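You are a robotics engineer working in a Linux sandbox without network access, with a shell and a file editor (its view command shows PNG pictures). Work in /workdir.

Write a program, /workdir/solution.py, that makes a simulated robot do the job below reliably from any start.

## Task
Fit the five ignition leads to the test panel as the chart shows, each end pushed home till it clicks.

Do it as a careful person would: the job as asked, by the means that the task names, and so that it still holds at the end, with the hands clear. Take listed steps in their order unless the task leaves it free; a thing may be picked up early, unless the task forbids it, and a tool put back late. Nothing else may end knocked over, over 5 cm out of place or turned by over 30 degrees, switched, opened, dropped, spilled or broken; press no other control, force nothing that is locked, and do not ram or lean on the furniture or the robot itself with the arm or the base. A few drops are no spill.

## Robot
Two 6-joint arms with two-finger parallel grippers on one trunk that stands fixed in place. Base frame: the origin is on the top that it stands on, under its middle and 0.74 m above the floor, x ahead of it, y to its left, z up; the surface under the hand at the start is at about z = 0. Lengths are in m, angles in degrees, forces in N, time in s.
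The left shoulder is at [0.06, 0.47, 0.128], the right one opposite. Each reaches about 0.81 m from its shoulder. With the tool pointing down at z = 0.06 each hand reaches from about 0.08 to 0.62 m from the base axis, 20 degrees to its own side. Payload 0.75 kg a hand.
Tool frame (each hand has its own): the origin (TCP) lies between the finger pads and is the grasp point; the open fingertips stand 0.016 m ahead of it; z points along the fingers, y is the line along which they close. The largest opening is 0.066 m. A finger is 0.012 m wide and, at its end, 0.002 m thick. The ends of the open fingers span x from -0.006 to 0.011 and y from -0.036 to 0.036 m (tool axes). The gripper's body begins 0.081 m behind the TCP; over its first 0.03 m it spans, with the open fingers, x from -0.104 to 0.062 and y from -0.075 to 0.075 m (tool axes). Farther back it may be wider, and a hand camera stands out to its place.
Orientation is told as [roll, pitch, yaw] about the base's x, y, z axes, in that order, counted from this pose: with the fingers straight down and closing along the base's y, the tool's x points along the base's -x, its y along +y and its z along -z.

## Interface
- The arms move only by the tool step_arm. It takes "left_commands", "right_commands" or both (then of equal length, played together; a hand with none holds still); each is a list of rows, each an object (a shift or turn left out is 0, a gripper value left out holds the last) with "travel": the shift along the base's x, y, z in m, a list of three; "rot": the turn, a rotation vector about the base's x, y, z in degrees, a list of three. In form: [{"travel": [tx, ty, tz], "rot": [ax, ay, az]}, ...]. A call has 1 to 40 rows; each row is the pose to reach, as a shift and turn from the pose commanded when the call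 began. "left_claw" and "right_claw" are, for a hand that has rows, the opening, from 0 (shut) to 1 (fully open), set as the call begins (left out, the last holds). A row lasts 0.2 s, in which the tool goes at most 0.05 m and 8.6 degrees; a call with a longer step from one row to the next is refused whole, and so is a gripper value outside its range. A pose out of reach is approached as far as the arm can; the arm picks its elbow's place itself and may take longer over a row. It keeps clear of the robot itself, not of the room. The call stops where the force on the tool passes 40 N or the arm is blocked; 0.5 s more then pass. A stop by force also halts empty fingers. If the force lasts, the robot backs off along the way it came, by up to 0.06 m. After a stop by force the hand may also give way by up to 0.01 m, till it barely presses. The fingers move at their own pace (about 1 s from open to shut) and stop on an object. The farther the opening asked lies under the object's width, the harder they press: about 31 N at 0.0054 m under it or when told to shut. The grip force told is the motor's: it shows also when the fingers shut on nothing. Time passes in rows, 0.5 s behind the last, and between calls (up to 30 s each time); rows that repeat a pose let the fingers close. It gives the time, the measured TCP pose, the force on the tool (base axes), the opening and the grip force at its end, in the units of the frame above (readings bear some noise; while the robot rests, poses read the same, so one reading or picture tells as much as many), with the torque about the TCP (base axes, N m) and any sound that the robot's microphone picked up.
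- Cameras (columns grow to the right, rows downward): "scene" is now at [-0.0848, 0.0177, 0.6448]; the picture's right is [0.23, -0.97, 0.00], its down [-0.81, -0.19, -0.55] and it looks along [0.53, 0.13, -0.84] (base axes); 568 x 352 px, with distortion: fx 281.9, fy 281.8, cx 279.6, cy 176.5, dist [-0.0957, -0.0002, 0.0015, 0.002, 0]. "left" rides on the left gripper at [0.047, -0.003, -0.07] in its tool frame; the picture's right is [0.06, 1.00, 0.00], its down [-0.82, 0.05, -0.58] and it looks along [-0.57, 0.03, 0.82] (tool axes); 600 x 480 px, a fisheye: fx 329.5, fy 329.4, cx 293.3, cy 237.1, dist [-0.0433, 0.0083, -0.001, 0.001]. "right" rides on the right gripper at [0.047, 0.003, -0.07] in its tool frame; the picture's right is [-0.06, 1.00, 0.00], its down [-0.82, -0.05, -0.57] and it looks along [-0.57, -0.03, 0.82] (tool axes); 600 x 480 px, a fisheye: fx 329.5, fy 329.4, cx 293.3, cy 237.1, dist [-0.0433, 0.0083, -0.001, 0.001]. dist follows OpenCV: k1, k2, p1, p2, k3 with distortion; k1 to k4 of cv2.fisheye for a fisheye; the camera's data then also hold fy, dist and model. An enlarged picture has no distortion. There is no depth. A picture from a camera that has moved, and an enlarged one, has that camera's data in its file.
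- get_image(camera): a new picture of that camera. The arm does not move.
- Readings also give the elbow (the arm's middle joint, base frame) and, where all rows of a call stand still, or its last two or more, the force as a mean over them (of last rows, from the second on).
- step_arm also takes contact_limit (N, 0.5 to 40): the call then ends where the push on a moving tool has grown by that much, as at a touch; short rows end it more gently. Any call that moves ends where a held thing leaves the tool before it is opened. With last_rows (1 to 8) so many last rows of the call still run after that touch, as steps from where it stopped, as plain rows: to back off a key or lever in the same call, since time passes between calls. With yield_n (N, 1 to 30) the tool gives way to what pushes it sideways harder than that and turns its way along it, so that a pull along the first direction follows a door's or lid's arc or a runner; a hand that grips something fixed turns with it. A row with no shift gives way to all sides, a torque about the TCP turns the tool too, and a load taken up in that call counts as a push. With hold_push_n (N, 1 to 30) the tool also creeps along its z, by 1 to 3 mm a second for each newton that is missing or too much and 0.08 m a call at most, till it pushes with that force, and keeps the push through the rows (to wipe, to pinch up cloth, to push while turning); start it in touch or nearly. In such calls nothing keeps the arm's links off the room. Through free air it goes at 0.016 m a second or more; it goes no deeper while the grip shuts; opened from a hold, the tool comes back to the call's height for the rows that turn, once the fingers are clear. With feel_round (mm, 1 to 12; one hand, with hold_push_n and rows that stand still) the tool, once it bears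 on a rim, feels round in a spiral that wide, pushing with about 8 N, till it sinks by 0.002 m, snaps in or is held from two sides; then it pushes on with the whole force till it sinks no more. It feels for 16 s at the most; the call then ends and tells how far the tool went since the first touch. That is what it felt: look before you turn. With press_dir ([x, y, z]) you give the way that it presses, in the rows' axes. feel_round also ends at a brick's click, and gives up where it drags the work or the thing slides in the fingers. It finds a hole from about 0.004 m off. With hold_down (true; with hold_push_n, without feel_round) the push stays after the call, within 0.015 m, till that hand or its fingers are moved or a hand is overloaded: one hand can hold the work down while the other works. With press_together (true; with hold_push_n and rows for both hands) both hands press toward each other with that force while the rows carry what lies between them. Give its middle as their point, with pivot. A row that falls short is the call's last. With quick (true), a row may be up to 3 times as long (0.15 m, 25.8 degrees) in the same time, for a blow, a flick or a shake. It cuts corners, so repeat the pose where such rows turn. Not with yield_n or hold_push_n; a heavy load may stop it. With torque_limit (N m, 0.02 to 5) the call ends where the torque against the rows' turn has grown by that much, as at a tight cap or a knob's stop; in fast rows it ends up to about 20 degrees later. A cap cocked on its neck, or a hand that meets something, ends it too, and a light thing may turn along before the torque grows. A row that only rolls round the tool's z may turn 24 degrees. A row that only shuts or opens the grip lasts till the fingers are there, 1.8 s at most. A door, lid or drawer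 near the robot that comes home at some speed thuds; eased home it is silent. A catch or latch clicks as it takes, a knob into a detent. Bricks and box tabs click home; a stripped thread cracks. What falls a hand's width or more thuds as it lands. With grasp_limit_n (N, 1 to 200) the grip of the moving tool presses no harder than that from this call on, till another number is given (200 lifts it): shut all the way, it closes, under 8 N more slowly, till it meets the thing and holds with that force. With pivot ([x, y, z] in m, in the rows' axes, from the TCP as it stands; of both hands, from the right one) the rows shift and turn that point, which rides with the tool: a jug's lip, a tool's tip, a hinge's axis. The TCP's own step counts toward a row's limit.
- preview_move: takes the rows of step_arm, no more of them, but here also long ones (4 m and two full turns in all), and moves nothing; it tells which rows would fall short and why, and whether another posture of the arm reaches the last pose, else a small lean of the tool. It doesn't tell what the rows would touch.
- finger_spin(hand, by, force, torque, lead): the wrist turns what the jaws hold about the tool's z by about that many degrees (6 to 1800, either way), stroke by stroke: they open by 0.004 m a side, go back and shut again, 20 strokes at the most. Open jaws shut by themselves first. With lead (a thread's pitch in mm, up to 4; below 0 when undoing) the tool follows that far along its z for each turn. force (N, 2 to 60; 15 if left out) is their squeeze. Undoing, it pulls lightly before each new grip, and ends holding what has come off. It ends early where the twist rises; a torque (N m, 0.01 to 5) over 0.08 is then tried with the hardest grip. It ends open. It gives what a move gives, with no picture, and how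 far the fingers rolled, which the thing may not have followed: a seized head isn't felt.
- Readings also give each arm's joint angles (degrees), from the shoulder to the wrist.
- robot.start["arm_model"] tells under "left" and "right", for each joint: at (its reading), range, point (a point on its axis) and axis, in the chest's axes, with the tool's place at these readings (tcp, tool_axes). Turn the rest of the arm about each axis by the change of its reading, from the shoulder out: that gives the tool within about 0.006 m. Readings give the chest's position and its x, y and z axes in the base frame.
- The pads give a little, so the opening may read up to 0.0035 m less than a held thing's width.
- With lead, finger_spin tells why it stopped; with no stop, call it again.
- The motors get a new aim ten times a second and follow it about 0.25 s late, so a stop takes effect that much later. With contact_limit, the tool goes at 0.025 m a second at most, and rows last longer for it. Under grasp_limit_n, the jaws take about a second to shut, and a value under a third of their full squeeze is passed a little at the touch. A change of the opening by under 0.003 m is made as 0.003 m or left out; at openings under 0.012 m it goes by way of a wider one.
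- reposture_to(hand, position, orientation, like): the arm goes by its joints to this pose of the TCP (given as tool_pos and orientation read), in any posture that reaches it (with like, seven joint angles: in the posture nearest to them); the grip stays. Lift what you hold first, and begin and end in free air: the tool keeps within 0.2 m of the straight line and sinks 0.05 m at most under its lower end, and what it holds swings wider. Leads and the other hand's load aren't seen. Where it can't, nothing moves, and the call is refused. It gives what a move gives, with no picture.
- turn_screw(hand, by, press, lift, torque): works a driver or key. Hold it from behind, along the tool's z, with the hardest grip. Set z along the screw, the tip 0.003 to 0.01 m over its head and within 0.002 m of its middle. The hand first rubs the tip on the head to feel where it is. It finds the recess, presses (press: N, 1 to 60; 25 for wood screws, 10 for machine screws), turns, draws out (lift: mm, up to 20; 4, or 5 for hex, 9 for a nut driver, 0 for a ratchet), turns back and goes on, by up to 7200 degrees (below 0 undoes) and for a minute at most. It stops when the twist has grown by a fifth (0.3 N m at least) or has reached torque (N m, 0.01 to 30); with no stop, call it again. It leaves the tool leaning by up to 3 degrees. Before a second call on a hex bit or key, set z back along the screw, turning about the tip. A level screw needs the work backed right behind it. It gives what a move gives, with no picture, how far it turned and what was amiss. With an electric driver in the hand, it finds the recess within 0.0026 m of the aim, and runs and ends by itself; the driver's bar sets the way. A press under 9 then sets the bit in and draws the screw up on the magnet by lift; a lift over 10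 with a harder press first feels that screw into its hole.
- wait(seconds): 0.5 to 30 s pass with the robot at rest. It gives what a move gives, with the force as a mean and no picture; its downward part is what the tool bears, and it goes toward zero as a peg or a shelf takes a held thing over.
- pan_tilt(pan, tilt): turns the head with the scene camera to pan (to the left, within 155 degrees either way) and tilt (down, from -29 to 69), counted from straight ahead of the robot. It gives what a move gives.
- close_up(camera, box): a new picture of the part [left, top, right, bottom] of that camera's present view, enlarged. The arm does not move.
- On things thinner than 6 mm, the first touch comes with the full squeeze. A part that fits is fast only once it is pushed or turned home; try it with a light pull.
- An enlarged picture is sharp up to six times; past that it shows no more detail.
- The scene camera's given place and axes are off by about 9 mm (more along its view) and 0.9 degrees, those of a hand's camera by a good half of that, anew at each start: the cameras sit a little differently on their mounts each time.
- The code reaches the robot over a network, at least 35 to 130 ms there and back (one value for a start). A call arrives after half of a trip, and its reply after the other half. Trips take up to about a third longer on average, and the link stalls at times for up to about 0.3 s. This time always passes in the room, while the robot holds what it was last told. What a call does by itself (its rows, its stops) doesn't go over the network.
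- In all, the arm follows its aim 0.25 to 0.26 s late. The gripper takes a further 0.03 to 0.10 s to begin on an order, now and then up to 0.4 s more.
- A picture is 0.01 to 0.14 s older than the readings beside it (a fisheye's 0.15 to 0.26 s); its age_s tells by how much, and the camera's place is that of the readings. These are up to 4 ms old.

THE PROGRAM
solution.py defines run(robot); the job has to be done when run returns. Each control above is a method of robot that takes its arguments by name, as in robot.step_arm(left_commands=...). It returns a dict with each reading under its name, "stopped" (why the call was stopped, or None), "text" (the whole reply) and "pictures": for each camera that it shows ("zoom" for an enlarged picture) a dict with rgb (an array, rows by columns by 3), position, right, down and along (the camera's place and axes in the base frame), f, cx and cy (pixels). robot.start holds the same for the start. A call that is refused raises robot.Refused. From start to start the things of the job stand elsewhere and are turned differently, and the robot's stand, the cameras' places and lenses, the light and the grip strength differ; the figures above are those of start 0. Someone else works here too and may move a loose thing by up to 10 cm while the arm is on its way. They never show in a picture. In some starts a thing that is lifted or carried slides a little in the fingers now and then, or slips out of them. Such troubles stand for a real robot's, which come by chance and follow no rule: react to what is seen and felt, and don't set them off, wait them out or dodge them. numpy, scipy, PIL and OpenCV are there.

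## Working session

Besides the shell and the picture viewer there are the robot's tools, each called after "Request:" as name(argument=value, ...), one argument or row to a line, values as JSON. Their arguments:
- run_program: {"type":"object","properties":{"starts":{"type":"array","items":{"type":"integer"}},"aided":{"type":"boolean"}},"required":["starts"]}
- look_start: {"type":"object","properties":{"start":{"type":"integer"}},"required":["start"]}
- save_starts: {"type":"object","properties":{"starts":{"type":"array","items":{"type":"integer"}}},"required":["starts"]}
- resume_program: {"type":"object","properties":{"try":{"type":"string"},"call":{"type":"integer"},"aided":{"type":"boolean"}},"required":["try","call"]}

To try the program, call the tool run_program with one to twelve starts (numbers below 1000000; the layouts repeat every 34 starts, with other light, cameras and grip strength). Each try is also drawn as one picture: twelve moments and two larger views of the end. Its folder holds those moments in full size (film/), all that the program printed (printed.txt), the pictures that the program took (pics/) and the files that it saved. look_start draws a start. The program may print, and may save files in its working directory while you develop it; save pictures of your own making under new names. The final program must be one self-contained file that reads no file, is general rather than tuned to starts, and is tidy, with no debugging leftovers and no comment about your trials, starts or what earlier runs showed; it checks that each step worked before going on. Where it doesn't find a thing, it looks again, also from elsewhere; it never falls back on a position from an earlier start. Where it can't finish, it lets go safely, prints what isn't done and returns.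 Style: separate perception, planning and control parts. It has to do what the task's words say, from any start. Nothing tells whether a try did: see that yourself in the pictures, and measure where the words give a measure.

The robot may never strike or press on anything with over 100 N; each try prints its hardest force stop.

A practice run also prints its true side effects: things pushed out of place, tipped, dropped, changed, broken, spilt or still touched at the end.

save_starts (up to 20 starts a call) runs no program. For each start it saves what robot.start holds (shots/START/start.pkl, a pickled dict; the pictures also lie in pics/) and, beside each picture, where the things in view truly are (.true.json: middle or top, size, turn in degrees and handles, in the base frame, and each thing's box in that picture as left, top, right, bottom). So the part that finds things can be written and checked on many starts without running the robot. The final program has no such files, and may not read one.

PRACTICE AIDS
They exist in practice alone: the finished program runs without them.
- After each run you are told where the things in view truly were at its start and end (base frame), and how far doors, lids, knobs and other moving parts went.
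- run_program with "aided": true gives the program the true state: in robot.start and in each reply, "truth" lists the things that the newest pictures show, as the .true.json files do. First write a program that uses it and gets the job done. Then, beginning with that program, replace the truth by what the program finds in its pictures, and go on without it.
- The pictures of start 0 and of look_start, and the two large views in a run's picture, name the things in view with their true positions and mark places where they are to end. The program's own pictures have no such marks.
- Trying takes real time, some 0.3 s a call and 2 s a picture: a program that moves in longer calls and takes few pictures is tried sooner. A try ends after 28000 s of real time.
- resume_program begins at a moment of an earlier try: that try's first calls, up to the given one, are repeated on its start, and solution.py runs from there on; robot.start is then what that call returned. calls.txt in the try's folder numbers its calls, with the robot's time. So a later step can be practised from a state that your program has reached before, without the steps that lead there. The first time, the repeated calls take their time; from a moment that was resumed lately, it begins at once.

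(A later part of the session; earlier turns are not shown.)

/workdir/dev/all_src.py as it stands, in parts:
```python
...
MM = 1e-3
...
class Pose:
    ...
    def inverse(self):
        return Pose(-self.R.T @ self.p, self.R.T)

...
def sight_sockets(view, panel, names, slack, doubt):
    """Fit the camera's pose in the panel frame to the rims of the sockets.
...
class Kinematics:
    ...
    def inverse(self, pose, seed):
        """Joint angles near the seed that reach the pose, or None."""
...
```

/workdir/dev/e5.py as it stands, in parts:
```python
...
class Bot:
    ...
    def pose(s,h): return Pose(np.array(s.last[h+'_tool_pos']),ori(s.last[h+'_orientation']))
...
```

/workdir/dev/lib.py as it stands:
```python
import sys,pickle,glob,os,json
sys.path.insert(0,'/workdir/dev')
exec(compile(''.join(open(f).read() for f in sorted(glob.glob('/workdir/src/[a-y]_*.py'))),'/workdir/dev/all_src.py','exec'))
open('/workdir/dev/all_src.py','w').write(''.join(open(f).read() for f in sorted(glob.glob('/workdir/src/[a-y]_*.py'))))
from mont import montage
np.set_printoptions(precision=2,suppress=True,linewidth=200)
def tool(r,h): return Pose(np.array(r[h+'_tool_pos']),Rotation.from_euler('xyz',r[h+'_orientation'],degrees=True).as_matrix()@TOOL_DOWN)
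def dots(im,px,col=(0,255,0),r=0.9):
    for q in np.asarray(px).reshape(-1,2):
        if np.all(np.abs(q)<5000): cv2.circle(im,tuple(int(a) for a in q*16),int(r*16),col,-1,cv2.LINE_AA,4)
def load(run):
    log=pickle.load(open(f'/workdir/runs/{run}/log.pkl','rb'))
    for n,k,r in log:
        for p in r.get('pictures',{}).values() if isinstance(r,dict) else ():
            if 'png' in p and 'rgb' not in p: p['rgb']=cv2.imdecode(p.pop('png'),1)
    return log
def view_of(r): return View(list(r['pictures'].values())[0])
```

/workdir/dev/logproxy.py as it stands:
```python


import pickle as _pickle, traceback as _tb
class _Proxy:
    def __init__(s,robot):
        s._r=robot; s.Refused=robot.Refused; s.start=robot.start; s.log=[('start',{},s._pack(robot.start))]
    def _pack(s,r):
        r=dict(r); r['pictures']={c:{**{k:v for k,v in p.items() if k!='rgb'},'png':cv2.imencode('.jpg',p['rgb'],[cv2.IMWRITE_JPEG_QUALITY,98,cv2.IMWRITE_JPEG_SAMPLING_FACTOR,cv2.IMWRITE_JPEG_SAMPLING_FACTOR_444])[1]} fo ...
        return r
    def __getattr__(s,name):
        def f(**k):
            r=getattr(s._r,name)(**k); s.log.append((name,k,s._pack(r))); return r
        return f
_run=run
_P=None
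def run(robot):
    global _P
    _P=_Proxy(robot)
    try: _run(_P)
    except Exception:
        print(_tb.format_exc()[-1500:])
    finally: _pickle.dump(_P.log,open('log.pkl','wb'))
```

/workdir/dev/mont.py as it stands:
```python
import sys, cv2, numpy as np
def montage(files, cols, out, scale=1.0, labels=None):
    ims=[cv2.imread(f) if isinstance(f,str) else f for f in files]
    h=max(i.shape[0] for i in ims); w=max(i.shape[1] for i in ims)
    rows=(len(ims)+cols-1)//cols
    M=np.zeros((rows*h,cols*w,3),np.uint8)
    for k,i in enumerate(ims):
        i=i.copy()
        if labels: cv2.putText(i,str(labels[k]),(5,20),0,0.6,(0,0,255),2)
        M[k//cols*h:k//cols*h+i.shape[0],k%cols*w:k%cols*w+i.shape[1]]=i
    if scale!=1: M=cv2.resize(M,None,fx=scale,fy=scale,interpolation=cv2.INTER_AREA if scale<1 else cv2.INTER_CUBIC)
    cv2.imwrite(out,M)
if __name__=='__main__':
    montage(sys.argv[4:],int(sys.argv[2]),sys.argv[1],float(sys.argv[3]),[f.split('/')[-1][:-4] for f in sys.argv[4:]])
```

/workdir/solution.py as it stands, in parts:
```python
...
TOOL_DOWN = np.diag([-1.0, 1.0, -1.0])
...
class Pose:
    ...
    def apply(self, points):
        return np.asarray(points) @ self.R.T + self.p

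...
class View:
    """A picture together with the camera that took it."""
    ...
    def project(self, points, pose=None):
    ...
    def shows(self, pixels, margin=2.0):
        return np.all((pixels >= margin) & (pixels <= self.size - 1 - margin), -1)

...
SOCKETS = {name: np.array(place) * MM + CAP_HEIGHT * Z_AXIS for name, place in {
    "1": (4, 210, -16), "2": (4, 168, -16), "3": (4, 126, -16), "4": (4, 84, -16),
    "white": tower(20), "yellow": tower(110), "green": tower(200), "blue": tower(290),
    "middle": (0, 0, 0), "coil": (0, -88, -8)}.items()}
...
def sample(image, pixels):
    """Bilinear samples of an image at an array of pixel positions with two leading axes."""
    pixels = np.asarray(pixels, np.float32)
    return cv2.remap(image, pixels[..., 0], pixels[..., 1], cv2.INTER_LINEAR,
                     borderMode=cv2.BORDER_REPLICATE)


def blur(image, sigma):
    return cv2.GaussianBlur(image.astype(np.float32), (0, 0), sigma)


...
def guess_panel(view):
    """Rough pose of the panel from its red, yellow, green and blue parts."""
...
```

View /workdir/view/m1.png

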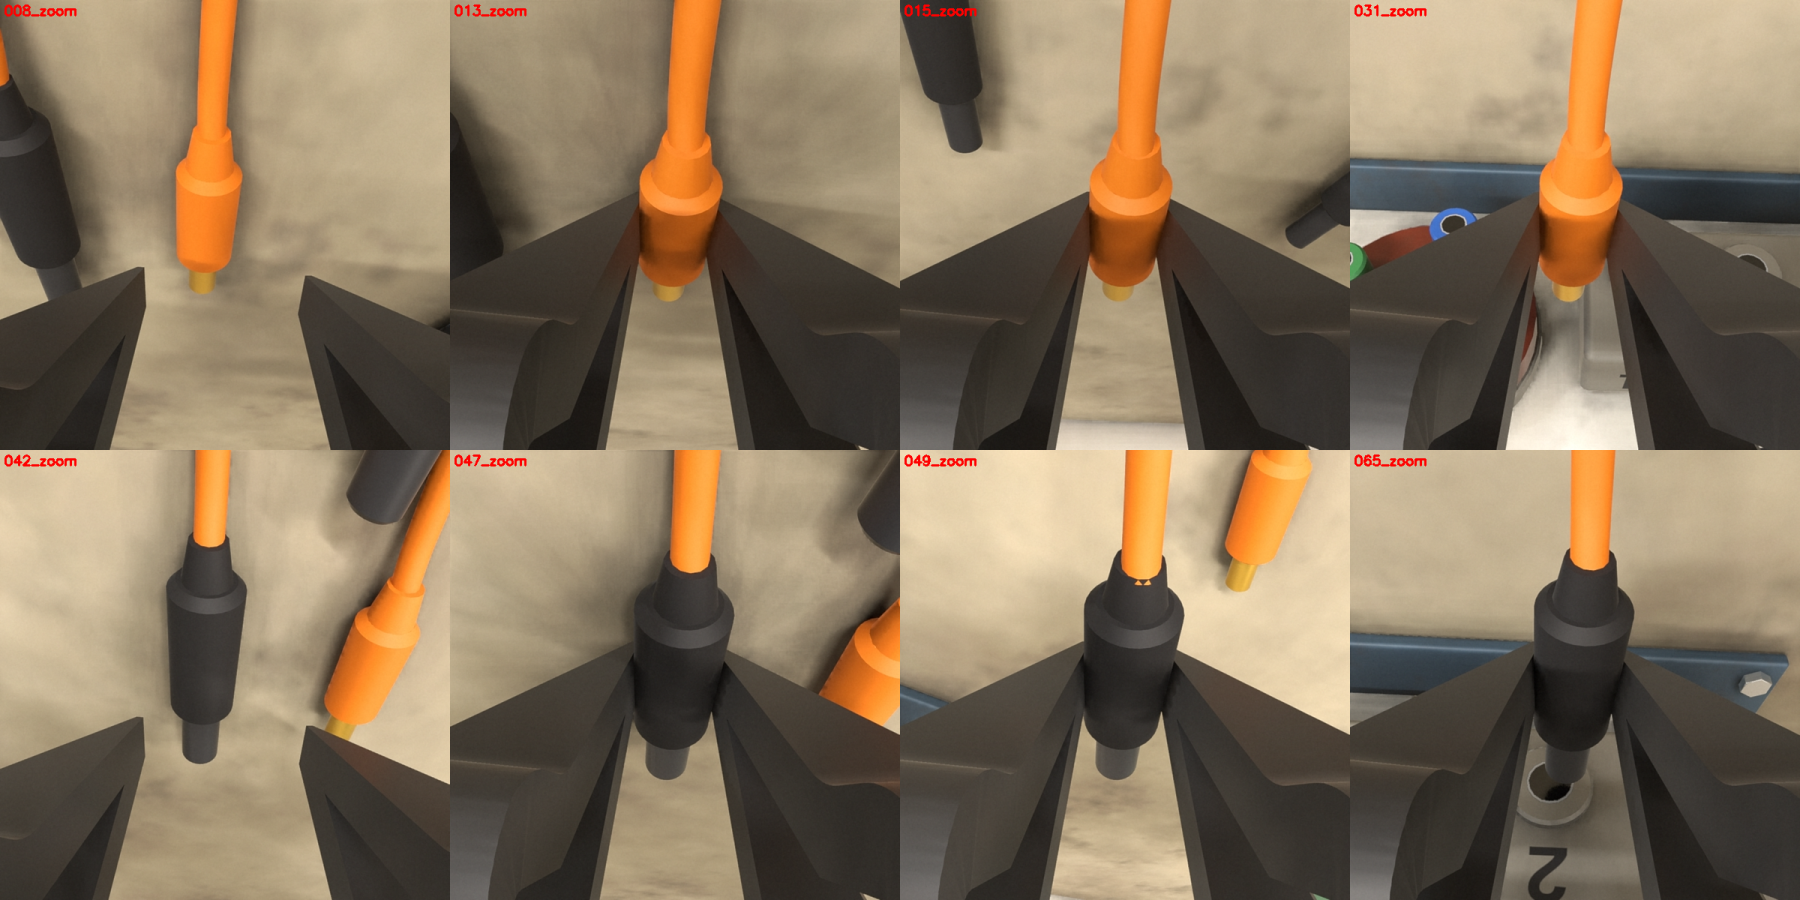

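View /workdir/view/m2.png

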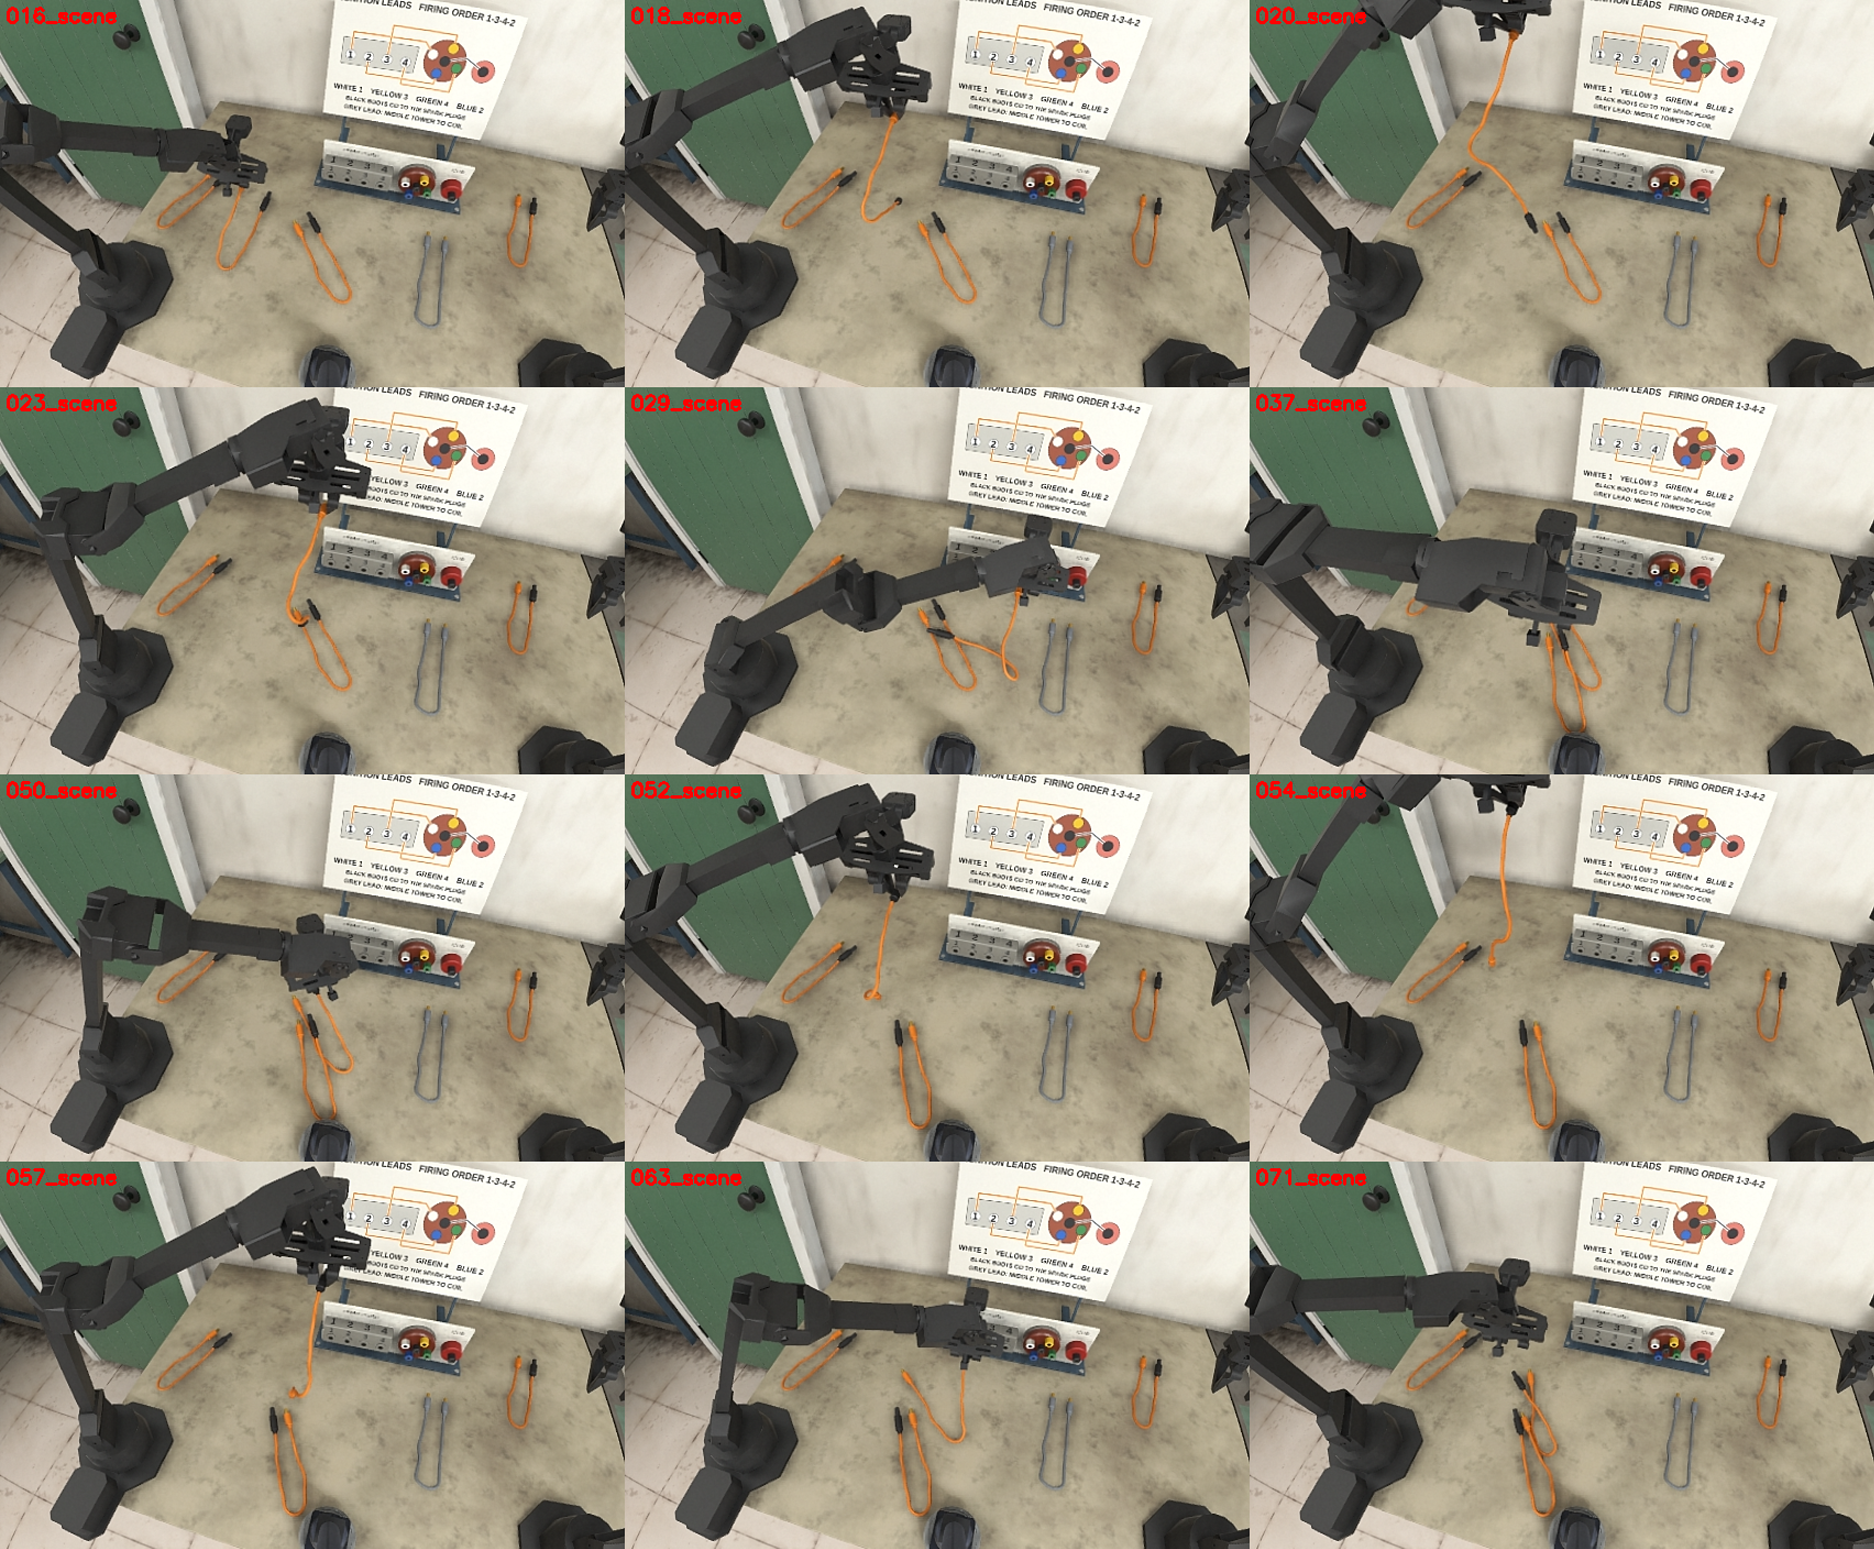

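```bash
cd /workdir && cat > dev/c1.py <<'E'
import sys; sys.path.insert(0,'/workdir/dev')
from lib import *
pts={'orange':[(0,(125,155)),(0,(318,207)),(0,(262,340)),(1,(972,230)),(1,(262,265)),(2,(825,100))],'brass':[(0,(118,137)),(0,(833,116)),(1,(897,269)),(1,(383,258)),(2,(690,187)),(2,(727,209))],
 'boot':[(0,(163,145)),(0,(925,372)),(1,(305,268)),(2,(865,103))],'grey':[(0,(840,143)),(0,(860,330)),(1,(883,290)),(2,(718,230)),(2,(600,400))],'plate':[(0,(550,237)),(1,(640,268)),(2,(550,160))]}
def ortho(v,x0,x1,y0,y1,cell,z=0.008):
    y,x=np.meshgrid(np.arange(y1,y0,-cell),np.arange(x1,x0,-cell)); px=v.project(np.stack([x,y,0*x+z],-1))
    return sample(v.rgb.astype(np.float32),px),v.shows(px)
Ls=[]
for st in (27,29,15):
    log=load(f'008_start{st}'); L,R=view_of(log[5][2]),view_of(log[6][2])
    a,ma=ortho(L,0.05,0.62,-0.55,0.6,0.001); b,mb=ortho(R,0.05,0.62,-0.55,0.6,0.001)
    im=np.where(ma[...,None],a,b); med=np.median(im.reshape(-1,3),0); Ls.append(np.log((blur(im,0.7)+4)/(med+4))); print(med)
for k,P in pts.items():
    print(k,*[np.array([l[0]-l[1],l[1]-l[2],l.mean()]) for i,(x,y) in P for l in [Ls[i][y,x]]])
E
python dev/c1.py
cat > dev/e7.py <<'E'
def eul(R): return list(Rotation.from_matrix(R@TOOL_DOWN.T).as_euler('xyz',degrees=True))
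def box(v,pts,pad=0):
    u=v.project(np.array(pts)); lo=np.maximum(u.min(0)-pad,0); hi=np.minimum(u.max(0)+pad,v.size)
    return [int(a) for a in (*lo,*hi)]
def run(robot):
    for h,s in(('left',1),('right',-1)): robot.reposture_to(hand=h,position=[0.24,0.48*s,0.33],orientation=[0,0,0])
    robot.pan_tilt(pan=0,tilt=60)
    v=View(robot.get_image(camera='scene')['pictures']['scene'])
    panel=guess_panel(v)
    robot.close_up(camera='scene',box=box(v,panel.apply(list(SOCKETS.values())),10))
    for s in(1,-1):
        robot.close_up(camera='scene',box=box(v,[(x,s*y,0) for x,y in((0.0,0),(0.66,0),(0.66,0.64),(0.16,0.58))]))
E
cat src/[a-f]_*.py dev/e7.py dev/logproxy.py > solution.py
```

```text
[151.39 142.31 125.37]
[129.12 110.18  87.22]
[156.25 139.68 111.8 ]
orange [ 0.57  0.88 -0.48] [ 0.53  0.72 -0.32] [ 0.27  0.23 -0.54] [ 0.55  0.96 -0.36] [ 0.55  1.09 -0.41] [ 0.53  0.85 -0.41]
brass [ 0.31  0.63 -0.54] [ 0.18  0.62 -0.41] [ 0.15  0.57 -0.31] [ 0.13  0.45 -0.27] [ 0.2   0.65 -0.63] [ 0.19  0.64 -0.47]
boot [-0.05 -0.14 -1.23] [-0.06 -0.13 -1.08] [-0.02 -0.16 -1.19] [ 0.01 -0.19 -1.21]
grey [-0.1  -0.22 -0.21] [-0.09 -0.2  -0.1 ] [-0.11 -0.2  -0.27] [-0.1  -0.21 -0.12] [-0.03 -0.13 -0.22]
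plate [-0.28 -0.3  -0.87] [-0.32 -0.29 -0.68] [-0.27 -0.3  -0.78]
```

Request:
run_program(
  starts=[1,4,5,6,10,14,18,20,21,23,24,25],
  aided=true,
)

```text
start 1: the program ran to its end; ended at 5 s after 7 calls; force stops 0; side effects: none; picture: runs/010_start1/film.png
truly, at the start (base frame, m): orange plug lead middle [0.289, 0.076, 0.003]; orange tower plug middle [0.402, 0.125, 0.008], turned -76.0 degrees; spark plug boot middle [0.412, 0.085, 0.009], turned -76.0 degrees; orange plug lead middle [0.441, 0.292, 0.003]; orange tower plug middle [0.559, 0.326, 0.008], turned -84.0 degrees; spark plug boot middle [0.563, 0.284, 0.009], turned -84.0 degrees; orange plug lead middle [0.221, 0.34, 0.003]; orange tower plug middle [0.34, 0.369, 0.008], turned -86.0 degrees; spark plug boot middle [0.343, 0.327, 0.009], turned -86.0 degrees; orange plug lead middle [0.411, -0.337, 0.003]; orange tower plug middle [0.518, -0.278, 0.008], turned -71.0 degrees; spark plug boot middle [0.532, -0.318, 0.009], turned -71.0 degrees; grey coil lead middle [0.216, -0.241, 0.003]; grey tower plug middle [0.333, -0.272, 0.008], turned -115.0 degrees; grey tower plug middle [0.315, -0.311, 0.008], turned -115.0 degrees
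truly, at the end (base frame, m): orange plug lead middle [0.289, 0.076, 0.003]; orange tower plug middle [0.402, 0.125, 0.008], turned -76.0 degrees; spark plug boot middle [0.412, 0.085, 0.009], turned -76.0 degrees; orange plug lead middle [0.441, 0.292, 0.003]; orange tower plug middle [0.559, 0.326, 0.008], turned -84.0 degrees; spark plug boot middle [0.563, 0.284, 0.009], turned -84.0 degrees; orange plug lead middle [0.221, 0.34, 0.003]; orange tower plug middle [0.34, 0.369, 0.008], turned -86.0 degrees; spark plug boot middle [0.343, 0.327, 0.009], turned -86.0 degrees; orange plug lead middle [0.411, -0.337, 0.003]; orange tower plug middle [0.518, -0.278, 0.008], turned -71.0 degrees; spark plug boot middle [0.532, -0.318, 0.009], turned -71.0 degrees; grey coil lead middle [0.216, -0.241, 0.003]; grey tower plug middle [0.333, -0.272, 0.008], turned -115.0 degrees; grey tower plug middle [0.315, -0.311, 0.008], turned -115.0 degrees; ball bearing middle [0.245, -0.735, 0.007], turned -90.0 degrees

start 4: the program ran to its end; ended at 6 s after 7 calls; force stops 0; side effects: none; picture: runs/010_start4/film.png
truly, at the start (base frame, m): orange plug lead middle [0.175, 0.183, 0.004]; orange tower plug middle [0.279, 0.245, 0.013], turned -70.0 degrees; spark plug boot middle [0.296, 0.211, 0.009], turned -68.0 degrees; orange plug lead middle [0.288, 0.27, 0.003]; orange tower plug middle [0.41, 0.281, 0.008], turned -94.0 degrees; spark plug boot middle [0.407, 0.241, 0.009], turned -95.0 degrees; orange plug lead middle [0.283, 0.463, 0.003]; orange tower plug middle [0.405, 0.452, 0.008], turned -105.0 degrees; spark plug boot middle [0.394, 0.412, 0.009], turned -105.0 degrees; orange plug lead middle [0.226, -0.292, 0.003];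 orange tower plug middle [0.336, -0.347, 0.008], turned -126.0 degrees; spark plug boot middle [0.311, -0.381, 0.009], turned -126.0 degrees; grey coil lead middle [0.141, -0.18, 0.003]; grey tower plug middle [0.262, -0.189, 0.008], turned -104.0 degrees; grey tower plug middle [0.251, -0.229, 0.008], turned -104.0 degrees
truly, at the end (base frame, m): orange plug lead middle [0.175, 0.183, 0.004]; orange tower plug middle [0.279, 0.245, 0.013], turned -70.0 degrees; spark plug boot middle [0.296, 0.211, 0.009], turned -68.0 degrees; orange plug lead middle [0.288, 0.27, 0.003]; orange tower plug middle [0.41, 0.281, 0.008], turned -94.0 degrees; spark plug boot middle [0.407, 0.241, 0.009], turned -95.0 degrees; orange plug lead middle [0.283, 0.463, 0.003]; orange tower plug middle [0.405, 0.452, 0.008], turned -105.0 degrees; spark plug boot middle [0.394, 0.412, 0.009], turned -105.0 degrees; orange plug lead middle [0.226, -0.292, 0.003]; orange tower plug middle [0.336, -0.347, 0.008], turned -126.0 degrees; spark plug boot middle [0.311, -0.381, 0.009], turned -126.0 degrees; grey coil lead middle [0.141, -0.18, 0.003]; grey tower plug middle [0.262, -0.189, 0.008], turned -104.0 degrees; grey tower plug middle [0.251, -0.229, 0.008], turned -104.0 degrees; short shaft middle [0.32, -0.717, 0.046], turned -90.0 degrees

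start 5: the program ran to its end; ended at 6 s after 7 calls; force stops 0; side effects: none; picture: runs/010_start5/film.png
truly, at the start (base frame, m): orange plug lead middle [0.215, 0.117, 0.003]; orange tower plug middle [0.337, 0.129, 0.008], turned -94.0 degrees; spark plug boot middle [0.335, 0.087, 0.009], turned -94.0 degrees; orange plug lead middle [0.438, 0.369, 0.007]; orange tower plug middle [0.541, 0.314, 0.008], turned -123.0 degrees; spark plug boot middle [0.519, 0.28, 0.009], turned -123.0 degrees; orange plug lead middle [0.339, 0.329, 0.003]; orange tower plug middle [0.449, 0.384, 0.008], turned -73.0 degrees; spark plug boot middle [0.461, 0.344, 0.009], turned -73.0 degrees; orange plug lead middle [0.281, -0.415, 0.003]; orange tower plug middle [0.403, -0.407, 0.008], turned -96.0 degrees; spark plug boot middle [0.399, -0.449, 0.009], turned -96.0 degrees; grey coil lead middle [0.266, -0.159, 0.003]; grey tower plug middle [0.375, -0.212, 0.008], turned -126.0 degrees; grey tower plug middle [0.35, -0.246, 0.008], turned -126.0 degrees
truly, at the end (base frame, m): orange plug lead middle [0.215, 0.117, 0.003]; orange tower plug middle [0.337, 0.129, 0.008], turned -94.0 degrees; spark plug boot middle [0.335, 0.087, 0.009], turned -94.0 degrees; orange plug lead middle [0.438, 0.369, 0.007]; orange tower plug middle [0.541, 0.314, 0.008], turned -123.0 degrees; spark plug boot middle [0.519, 0.28, 0.009], turned -123.0 degrees; orange plug lead middle [0.339, 0.329, 0.003]; orange tower plug middle [0.449, 0.384, 0.008], turned -73.0 degrees; spark plug boot middle [0.461, 0.344, 0.009], turned -73.0 degrees; orange plug lead middle [0.281, -0.415, 0.003]; orange tower plug middle [0.403, -0.407, 0.008], turned -96.0 degrees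; spark plug boot middle [0.399, -0.449, 0.009], turned -96.0 degrees; grey coil lead middle [0.266, -0.159, 0.003]; grey tower plug middle [0.375, -0.212, 0.008], turned -126.0 degrees; grey tower plug middle [0.35, -0.246, 0.008], turned -126.0 degrees; ball bearing middle [0.245, -0.735, 0.007], turned -90.0 degrees

start 6: the program ran to its end; ended at 4 s after 7 calls; force stops 0; side effects: none; picture: runs/010_start6/film.png
truly, at the start (base frame, m): orange plug lead middle [0.226, 0.232, 0.003]; orange tower plug middle [0.333, 0.292, 0.008], turned -70.0 degrees; spark plug boot middle [0.347, 0.252, 0.009], turned -70.0 degrees; orange plug lead middle [0.398, 0.29, 0.003]; orange tower plug middle [0.49, 0.291, 0.008], turned -65.0 degrees; spark plug boot middle [0.508, 0.253, 0.009], turned -65.0 degrees; orange plug lead middle [0.422, 0.38, 0.003]; orange tower plug middle [0.544, 0.378, 0.008], turned -101.0 degrees; spark plug boot middle [0.537, 0.336, 0.009], turned -101.0 degrees; orange plug lead middle [0.376, -0.415, 0.003]; orange tower plug middle [0.457, -0.322, 0.008], turned -51.0 degrees; spark plug boot middle [0.484, -0.355, 0.009], turned -51.0 degrees; grey coil lead middle [0.414, -0.249, 0.003]; grey tower plug middle [0.526, -0.201, 0.008], turned -77.0 degrees; grey tower plug middle [0.535, -0.242, 0.008], turned -77.0 degrees; short shaft middle [0.37, -0.667, 0.046], turned -90.0 degrees
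truly, at the end (base frame, m): orange plug lead middle [0.226, 0.232, 0.003]; orange tower plug middle [0.333, 0.292, 0.008], turned -70.0 degrees; spark plug boot middle [0.347, 0.252, 0.009], turned -70.0 degrees; orange plug lead middle [0.398, 0.29, 0.003]; orange tower plug middle [0.49, 0.291, 0.008], turned -65.0 degrees; spark plug boot middle [0.508, 0.253, 0.009], turned -65.0 degrees; orange plug lead middle [0.422, 0.38, 0.003]; orange tower plug middle [0.544, 0.378, 0.008], turned -101.0 degrees; spark plug boot middle [0.537, 0.336, 0.009], turned -101.0 degrees; orange plug lead middle [0.376, -0.415, 0.003]; orange tower plug middle [0.457, -0.322, 0.008], turned -51.0 degrees; spark plug boot middle [0.484, -0.355, 0.009], turned -51.0 degrees; grey coil lead middle [0.414, -0.249, 0.003]; grey tower plug middle [0.526, -0.201, 0.008], turned -77.0 degrees; grey tower plug middle [0.535, -0.242, 0.008], turned -77.0 degrees; ball bearing middle [0.245, -0.635, 0.007], turned -90.0 degrees

start 10: the program ran to its end; ended at 6 s after 7 calls; force stops 0; side effects: none; picture: runs/010_start10/film.png
truly, at the start (base frame, m): orange plug lead middle [0.254, 0.138, 0.003]; orange tower plug middle [0.377, 0.144, 0.008], turned -97.0 degrees; spark plug boot middle [0.372, 0.102, 0.009], turned -97.0 degrees; orange plug lead middle [0.424, 0.308, 0.003]; orange tower plug middle [0.548, 0.308, 0.008], turned -107.0 degrees; spark plug boot middle [0.536, 0.268, 0.009], turned -107.0 degrees; orange plug lead middle [0.347, 0.425, 0.003]; orange tower plug middle [0.46, 0.375, 0.008], turned -124.0 degrees; spark plug boot middle [0.436, 0.34, 0.009], turned -124.0 degrees; orange plug lead middle [0.449, -0.262, 0.012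]; orange tower plug middle [0.538, -0.345, 0.007], turned -142.0 degrees; spark plug boot middle [0.55, -0.308, 0.009], turned -124.0 degrees; grey coil lead middle [0.28, -0.197, 0.003]; grey tower plug middle [0.394, -0.237, 0.008], turned -118.0 degrees; grey tower plug middle [0.373, -0.275, 0.008], turned -120.0 degrees
truly, at the end (base frame, m): orange plug lead middle [0.254, 0.138, 0.003]; orange tower plug middle [0.377, 0.144, 0.008], turned -97.0 degrees; spark plug boot middle [0.372, 0.102, 0.009], turned -97.0 degrees; orange plug lead middle [0.424, 0.308, 0.003]; orange tower plug middle [0.548, 0.308, 0.008], turned -107.0 degrees; spark plug boot middle [0.536, 0.268, 0.009], turned -107.0 degrees; orange plug lead middle [0.347, 0.425, 0.003]; orange tower plug middle [0.46, 0.375, 0.008], turned -124.0 degrees; spark plug boot middle [0.436, 0.34, 0.009], turned -124.0 degrees; orange plug lead middle [0.449, -0.262, 0.012]; orange tower plug middle [0.538, -0.345, 0.007], turned -142.0 degrees; spark plug boot middle [0.55, -0.308, 0.009], turned -124.0 degrees; grey coil lead middle [0.28, -0.197, 0.003]; grey tower plug middle [0.394, -0.237, 0.008], turned -118.0 degrees; grey tower plug middle [0.373, -0.275, 0.008], turned -120.0 degrees; ball bearing middle [0.245, -0.735, 0.007], turned -90.0 degrees

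start 14: the program ran to its end; ended at 4 s after 7 calls; force stops 0; side effects: none; picture: runs/010_start14/film.png
truly, at the start (base frame, m): orange plug lead middle [0.189, 0.23, 0.003]; orange tower plug middle [0.312, 0.24, 0.008], turned -95.0 degrees; spark plug boot middle [0.308, 0.198, 0.009], turned -95.0 degrees; orange plug lead middle [0.365, 0.421, 0.008]; orange tower plug middle [0.476, 0.373, 0.008], turned -123.0 degrees; spark plug boot middle [0.454, 0.338, 0.009], turned -123.0 degrees; orange plug lead middle [0.262, 0.434, 0.003]; orange tower plug middle [0.381, 0.465, 0.008], turned -85.0 degrees; spark plug boot middle [0.384, 0.423, 0.009], turned -85.0 degrees; orange plug lead middle [0.377, -0.192, 0.003]; orange tower plug middle [0.499, -0.19, 0.008], turned -99.0 degrees; spark plug boot middle [0.493, -0.231, 0.009], turned -99.0 degrees; grey coil lead middle [0.235, -0.031, 0.003]; grey tower plug middle [0.353, -0.055, 0.008], turned -112.0 degrees; grey tower plug middle [0.338, -0.094, 0.008], turned -112.0 degrees; short shaft middle [0.37, -0.617, 0.046], turned -90.0 degrees
truly, at the end (base frame, m): orange plug lead middle [0.189, 0.23, 0.003]; orange tower plug middle [0.312, 0.24, 0.008], turned -95.0 degrees; spark plug boot middle [0.308, 0.198, 0.009], turned -95.0 degrees; orange plug lead middle [0.365, 0.421, 0.008]; orange tower plug middle [0.476, 0.373, 0.008], turned -123.0 degrees; spark plug boot middle [0.454, 0.338, 0.009], turned -123.0 degrees; orange plug lead middle [0.262, 0.434, 0.003]; orange tower plug middle [0.381, 0.465, 0.008], turned -85.0 degrees; spark plug boot middle [0.384, 0.423, 0.009], turned -85.0 degrees; orange plug lead middle [0.377, -0.192, 0.003];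 orange tower plug middle [0.499, -0.19, 0.008], turned -99.0 degrees; spark plug boot middle [0.493, -0.231, 0.009], turned -99.0 degrees; grey coil lead middle [0.235, -0.031, 0.003]; grey tower plug middle [0.353, -0.055, 0.008], turned -112.0 degrees; grey tower plug middle [0.338, -0.094, 0.008], turned -112.0 degrees; ball bearing middle [0.245, -0.585, 0.007], turned -90.0 degrees

start 18: the program ran to its end; ended at 5 s after 7 calls; force stops 0; side effects: none; picture: runs/010_start18/film.png
truly, at the start (base frame, m): orange plug lead middle [0.219, 0.092, 0.003]; orange tower plug middle [0.324, 0.155, 0.008], turned -69.0 degrees; spark plug boot middle [0.34, 0.116, 0.009], turned -69.0 degrees; orange plug lead middle [0.392, 0.326, 0.005]; orange tower plug middle [0.494, 0.398, 0.008], turned -66.0 degrees; spark plug boot middle [0.517, 0.334, 0.009], turned -75.0 degrees; orange plug lead middle [0.392, 0.278, 0.005]; orange tower plug middle [0.512, 0.276, 0.008], turned -104.0 degrees; spark plug boot middle [0.509, 0.239, 0.009], turned -97.0 degrees; orange plug lead middle [0.214, -0.316, 0.003]; orange tower plug middle [0.336, -0.329, 0.008], turned -106.0 degrees; spark plug boot middle [0.325, -0.369, 0.009], turned -106.0 degrees; grey coil lead middle [0.338, -0.255, 0.003]; grey tower plug middle [0.454, -0.221, 0.008], turned -84.0 degrees; grey tower plug middle [0.459, -0.263, 0.008], turned -84.0 degrees
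truly, at the end (base frame, m): orange plug lead middle [0.219, 0.092, 0.003]; orange tower plug middle [0.324, 0.155, 0.008], turned -69.0 degrees; spark plug boot middle [0.34, 0.116, 0.009], turned -69.0 degrees; orange plug lead middle [0.392, 0.326, 0.005]; orange tower plug middle [0.494, 0.398, 0.008], turned -66.0 degrees; spark plug boot middle [0.517, 0.334, 0.009], turned -75.0 degrees; orange plug lead middle [0.392, 0.278, 0.005]; orange tower plug middle [0.512, 0.276, 0.008], turned -104.0 degrees; spark plug boot middle [0.509, 0.239, 0.009], turned -97.0 degrees; orange plug lead middle [0.214, -0.316, 0.003]; orange tower plug middle [0.336, -0.329, 0.008], turned -106.0 degrees; spark plug boot middle [0.325, -0.369, 0.009], turned -106.0 degrees; grey coil lead middle [0.338, -0.255, 0.003]; grey tower plug middle [0.454, -0.221, 0.008], turned -84.0 degrees; grey tower plug middle [0.459, -0.263, 0.008], turned -84.0 degrees; short shaft middle [0.32, -0.717, 0.046], turned -90.0 degrees

start 20: the program ran to its end; ended at 4 s after 7 calls; force stops 0; side effects: none; picture: runs/010_start20/film.png
truly, at the start (base frame, m): orange plug lead middle [0.273, 0.276, 0.003]; orange tower plug middle [0.394, 0.299, 0.008], turned -89.0 degrees; spark plug boot middle [0.395, 0.257, 0.009], turned -89.0 degrees; orange plug lead middle [0.447, 0.472, 0.007]; orange tower plug middle [0.546, 0.41, 0.008], turned -127.0 degrees; spark plug boot middle [0.522, 0.376, 0.009], turned -126.0 degrees; orange plug lead middle [0.351, 0.41, 0.003]; orange tower plug middle [0.44, 0.495, 0.008], turned -56.0 degrees; spark plug boot middle [0.463, 0.46, 0.009], turned -56.0 degrees; orange plug lead middle [0.325, -0.257, 0.003];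 orange tower plug middle [0.445, -0.231, 0.008], turned -87.0 degrees; spark plug boot middle [0.447, -0.273, 0.009], turned -87.0 degrees; grey coil lead middle [0.34, -0.104, 0.003]; grey tower plug middle [0.456, -0.136, 0.008], turned -115.0 degrees; grey tower plug middle [0.438, -0.174, 0.008], turned -115.0 degrees; short shaft middle [0.37, -0.617, 0.046], turned -90.0 degrees
truly, at the end (base frame, m): orange plug lead middle [0.273, 0.276, 0.003]; orange tower plug middle [0.394, 0.299, 0.008], turned -89.0 degrees; spark plug boot middle [0.395, 0.257, 0.009], turned -89.0 degrees; orange plug lead middle [0.447, 0.472, 0.007]; orange tower plug middle [0.546, 0.41, 0.008], turned -127.0 degrees; spark plug boot middle [0.522, 0.376, 0.009], turned -126.0 degrees; orange plug lead middle [0.351, 0.41, 0.003]; orange tower plug middle [0.44, 0.495, 0.008], turned -56.0 degrees; spark plug boot middle [0.463, 0.46, 0.009], turned -56.0 degrees; orange plug lead middle [0.325, -0.257, 0.003]; orange tower plug middle [0.445, -0.231, 0.008], turned -87.0 degrees; spark plug boot middle [0.447, -0.273, 0.009], turned -87.0 degrees; grey coil lead middle [0.34, -0.104, 0.003]; grey tower plug middle [0.456, -0.136, 0.008], turned -115.0 degrees; grey tower plug middle [0.438, -0.174, 0.008], turned -115.0 degrees; ball bearing middle [0.245, -0.585, 0.007], turned -90.0 degrees

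start 21: the program ran to its end; ended at 5 s after 7 calls; force stops 0; side effects: none; picture: runs/010_start21/film.png
truly, at the start (base frame, m): orange plug lead middle [0.227, 0.157, 0.003]; orange tower plug middle [0.336, 0.212, 0.008], turned -73.0 degrees; spark plug boot middle [0.349, 0.172, 0.009], turned -73.0 degrees; orange plug lead middle [0.353, 0.36, 0.003]; orange tower plug middle [0.472, 0.336, 0.008], turned -114.0 degrees; spark plug boot middle [0.455, 0.289, 0.009], turned -114.0 degrees; orange plug lead middle [0.439, 0.431, 0.003]; orange tower plug middle [0.56, 0.414, 0.008], turned -107.0 degrees; spark plug boot middle [0.549, 0.377, 0.009], turned -108.0 degrees; orange plug lead middle [0.321, -0.272, 0.003]; orange tower plug middle [0.443, -0.276, 0.008], turned -101.0 degrees; spark plug boot middle [0.435, -0.317, 0.009], turned -101.0 degrees; grey coil lead middle [0.28, -0.101, 0.003]; grey tower plug middle [0.395, -0.063, 0.008], turned -81.0 degrees; grey tower plug middle [0.401, -0.104, 0.008], turned -81.0 degrees
truly, at the end (base frame, m): orange plug lead middle [0.227, 0.157, 0.003]; orange tower plug middle [0.336, 0.212, 0.008], turned -73.0 degrees; spark plug boot middle [0.349, 0.172, 0.009], turned -73.0 degrees; orange plug lead middle [0.353, 0.36, 0.003]; orange tower plug middle [0.472, 0.336, 0.008], turned -114.0 degrees; spark plug boot middle [0.455, 0.289, 0.009], turned -114.0 degrees; orange plug lead middle [0.439, 0.431, 0.003]; orange tower plug middle [0.56, 0.414, 0.008], turned -107.0 degrees; spark plug boot middle [0.549, 0.377, 0.009], turned -108.0 degrees; orange plug lead middle [0.321, -0.272, 0.003]; orange tower plug middle [0.443, -0.276, 0.008], turned -101.0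 degrees; spark plug boot middle [0.435, -0.317, 0.009], turned -101.0 degrees; grey coil lead middle [0.28, -0.101, 0.003]; grey tower plug middle [0.395, -0.063, 0.008], turned -81.0 degrees; grey tower plug middle [0.401, -0.104, 0.008], turned -81.0 degrees; ball bearing middle [0.245, -0.635, 0.007], turned -90.0 degrees

start 23: the program ran to its end; ended at 6 s after 7 calls; force stops 0; side effects: none; picture: runs/010_start23/film.png
truly, at the start (base frame, m): orange plug lead middle [0.439, 0.156, 0.003]; orange tower plug middle [0.554, 0.198, 0.008], turned -80.0 degrees; spark plug boot middle [0.562, 0.157, 0.009], turned -80.0 degrees; orange plug lead middle [0.426, 0.363, 0.003]; orange tower plug middle [0.547, 0.339, 0.008], turned -111.0 degrees; spark plug boot middle [0.532, 0.3, 0.009], turned -111.0 degrees; orange plug lead middle [0.26, 0.385, 0.003]; orange tower plug middle [0.375, 0.346, 0.008], turned -118.0 degrees; spark plug boot middle [0.366, 0.326, 0.009], turned -110.0 degrees; orange plug lead middle [0.413, -0.437, 0.003]; orange tower plug middle [0.534, -0.416, 0.008], turned -90.0 degrees; spark plug boot middle [0.535, -0.458, 0.009], turned -90.0 degrees; grey coil lead middle [0.439, -0.288, 0.003]; grey tower plug middle [0.559, -0.299, 0.008], turned -105.0 degrees; grey tower plug middle [0.549, -0.34, 0.008], turned -105.0 degrees
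truly, at the end (base frame, m): orange plug lead middle [0.439, 0.156, 0.003]; orange tower plug middle [0.554, 0.198, 0.008], turned -80.0 degrees; spark plug boot middle [0.562, 0.157, 0.009], turned -80.0 degrees; orange plug lead middle [0.426, 0.363, 0.003]; orange tower plug middle [0.547, 0.339, 0.008], turned -111.0 degrees; spark plug boot middle [0.532, 0.3, 0.009], turned -111.0 degrees; orange plug lead middle [0.26, 0.385, 0.003]; orange tower plug middle [0.375, 0.346, 0.008], turned -118.0 degrees; spark plug boot middle [0.366, 0.326, 0.009], turned -110.0 degrees; orange plug lead middle [0.413, -0.437, 0.003]; orange tower plug middle [0.534, -0.416, 0.008], turned -90.0 degrees; spark plug boot middle [0.535, -0.458, 0.009], turned -90.0 degrees; grey coil lead middle [0.439, -0.288, 0.003]; grey tower plug middle [0.559, -0.299, 0.008], turned -105.0 degrees; grey tower plug middle [0.549, -0.34, 0.008], turned -105.0 degrees; ball bearing middle [0.245, -0.735, 0.007], turned -90.0 degrees

start 24: the program ran to its end; ended at 6 s after 7 calls; force stops 0; side effects: none; picture: runs/010_start24/film.png
truly, at the start (base frame, m): orange plug lead middle [0.105, 0.22, 0.003]; orange tower plug middle [0.217, 0.169, 0.008], turned -124.0 degrees; spark plug boot middle [0.193, 0.134, 0.009], turned -124.0 degrees; orange plug lead middle [0.242, 0.212, 0.007]; orange tower plug middle [0.339, 0.271, 0.008], turned -53.0 degrees; spark plug boot middle [0.364, 0.237, 0.009], turned -53.0 degrees; orange plug lead middle [0.344, 0.201, 0.008]; orange tower plug middle [0.435, 0.274, 0.008], turned -57.0 degrees; spark plug boot middle [0.458, 0.238, 0.009], turned -58.0 degrees; orange plug lead middle [0.309, -0.364, 0.003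]; orange tower plug middle [0.417, -0.422, 0.008], turned -128.0 degrees; spark plug boot middle [0.391, -0.455, 0.009], turned -128.0 degrees; grey coil lead middle [0.106, -0.25, 0.003]; grey tower plug middle [0.224, -0.275, 0.008], turned -112.0 degrees; grey tower plug middle [0.208, -0.314, 0.008], turned -112.0 degrees
truly, at the end (base frame, m): orange plug lead middle [0.105, 0.22, 0.003]; orange tower plug middle [0.217, 0.169, 0.008], turned -124.0 degrees; spark plug boot middle [0.193, 0.134, 0.009], turned -124.0 degrees; orange plug lead middle [0.242, 0.212, 0.007]; orange tower plug middle [0.339, 0.271, 0.008], turned -53.0 degrees; spark plug boot middle [0.364, 0.237, 0.009], turned -53.0 degrees; orange plug lead middle [0.344, 0.201, 0.008]; orange tower plug middle [0.435, 0.274, 0.008], turned -57.0 degrees; spark plug boot middle [0.458, 0.238, 0.009], turned -58.0 degrees; orange plug lead middle [0.309, -0.364, 0.003]; orange tower plug middle [0.417, -0.422, 0.008], turned -128.0 degrees; spark plug boot middle [0.391, -0.455, 0.009], turned -128.0 degrees; grey coil lead middle [0.106, -0.25, 0.003]; grey tower plug middle [0.224, -0.275, 0.008], turned -112.0 degrees; grey tower plug middle [0.208, -0.314, 0.008], turned -112.0 degrees; short shaft middle [0.27, -0.767, 0.046], turned -90.0 degrees

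start 25: the program ran to its end; ended at 4 s after 7 calls; force stops 0; side effects: none; picture: runs/010_start25/film.png
truly, at the start (base frame, m): orange plug lead middle [0.459, 0.369, 0.01]; orange tower plug middle [0.581, 0.346, 0.008], turned -126.0 degrees; spark plug boot middle [0.557, 0.312, 0.009], turned -126.0 degrees; orange plug lead middle [0.372, 0.348, 0.003]; orange tower plug middle [0.453, 0.439, 0.008], turned -51.0 degrees; spark plug boot middle [0.48, 0.406, 0.009], turned -52.0 degrees; orange plug lead middle [0.303, 0.492, 0.003]; orange tower plug middle [0.421, 0.528, 0.008], turned -83.0 degrees; spark plug boot middle [0.426, 0.486, 0.009], turned -83.0 degrees; orange plug lead middle [0.353, -0.288, 0.003]; orange tower plug middle [0.472, -0.257, 0.008], turned -85.0 degrees; spark plug boot middle [0.475, -0.299, 0.009], turned -85.0 degrees; grey coil lead middle [0.296, -0.017, 0.003]; grey tower plug middle [0.417, -0.012, 0.008], turned -98.0 degrees; grey tower plug middle [0.411, -0.054, 0.008], turned -98.0 degrees; short shaft middle [0.37, -0.617, 0.046], turned -90.0 degrees
truly, at the end (base frame, m): orange plug lead middle [0.459, 0.369, 0.01]; orange tower plug middle [0.581, 0.346, 0.008], turned -126.0 degrees; spark plug boot middle [0.557, 0.312, 0.009], turned -126.0 degrees; orange plug lead middle [0.372, 0.348, 0.003]; orange tower plug middle [0.453, 0.439, 0.008], turned -51.0 degrees; spark plug boot middle [0.48, 0.406, 0.009], turned -52.0 degrees; orange plug lead middle [0.303, 0.492, 0.003]; orange tower plug middle [0.421, 0.528, 0.008], turned -83.0 degrees; spark plug boot middle [0.426, 0.486, 0.009], turned -83.0 degrees; orange plug lead middle [0.353, -0.288, 0.003];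 orange tower plug middle [0.472, -0.257, 0.008], turned -85.0 degrees; spark plug boot middle [0.475, -0.299, 0.009], turned -85.0 degrees; grey coil lead middle [0.296, -0.017, 0.003]; grey tower plug middle [0.417, -0.012, 0.008], turned -98.0 degrees; grey tower plug middle [0.411, -0.054, 0.008], turned -98.0 degrees; ball bearing middle [0.245, -0.585, 0.007], turned -90.0 degrees
```

```bash
cd /workdir && cat > dev/g1.py <<'E'
import sys; sys.path.insert(0,'/workdir/dev')
from lib import *
B=np.array([[-5,60,-116,264,0,8],[8,50,60,234,45,105],[50,56,-116,264,0,145],[56,180,-80,-55,0,6],[56,180,203,228,0,6],[200,204,-100,250,180,500]])*MM
def draw(v,cam,S=2):
    im=cv2.resize(v.rgb[:,:,::-1],None,fx=S,fy=S,interpolation=cv2.INTER_CUBIC)
    for b in B:
        C=np.array(list(itertools.product(b[:2],b[2:4],b[4:])))
        for i in range(8):
            for k in(1,2,4):
                if not i&k:
                    p=(v.project(np.linspace(C[i],C[i|k],12),cam)+.5)*S-.5; cv2.polylines(im,[(p*16).astype(np.int32)],False,(0,255,0),1,cv2.LINE_AA,4)
    return im
ims=[]
for run,iz,iv in(('008_start12',4,5),('008_start15',4,5)):
    log=load(run); v=view_of(log[3][2]); panel=guess_panel(v); z=view_of(log[iz][2])
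    o=sight_sockets(z,panel,list(SOCKETS),0.025,(0.01,0.02)); C=o[0]@z.pose.inverse()
    w=view_of(log[iv][2]); ims.append(draw(w,C@w.pose)[:500,300:]); ims.append(draw(v,C@v.pose,4)[:500+200,650:1486][200:])
D=pickle.load(open('dev/k3.pkl','rb')); log=load('008_start12'); V=[view_of(r) for n,k,r in log if n=='close_up' and k['box'][0]==100]
for i in (6,16): ims.append(draw(V[i],Pose(*D[12]['rows'][i]['cam']),1.4)[250:750])
montage(ims,2,'view/m1.png',1)
E
python dev/g1.py
```

```text
(no output)
```

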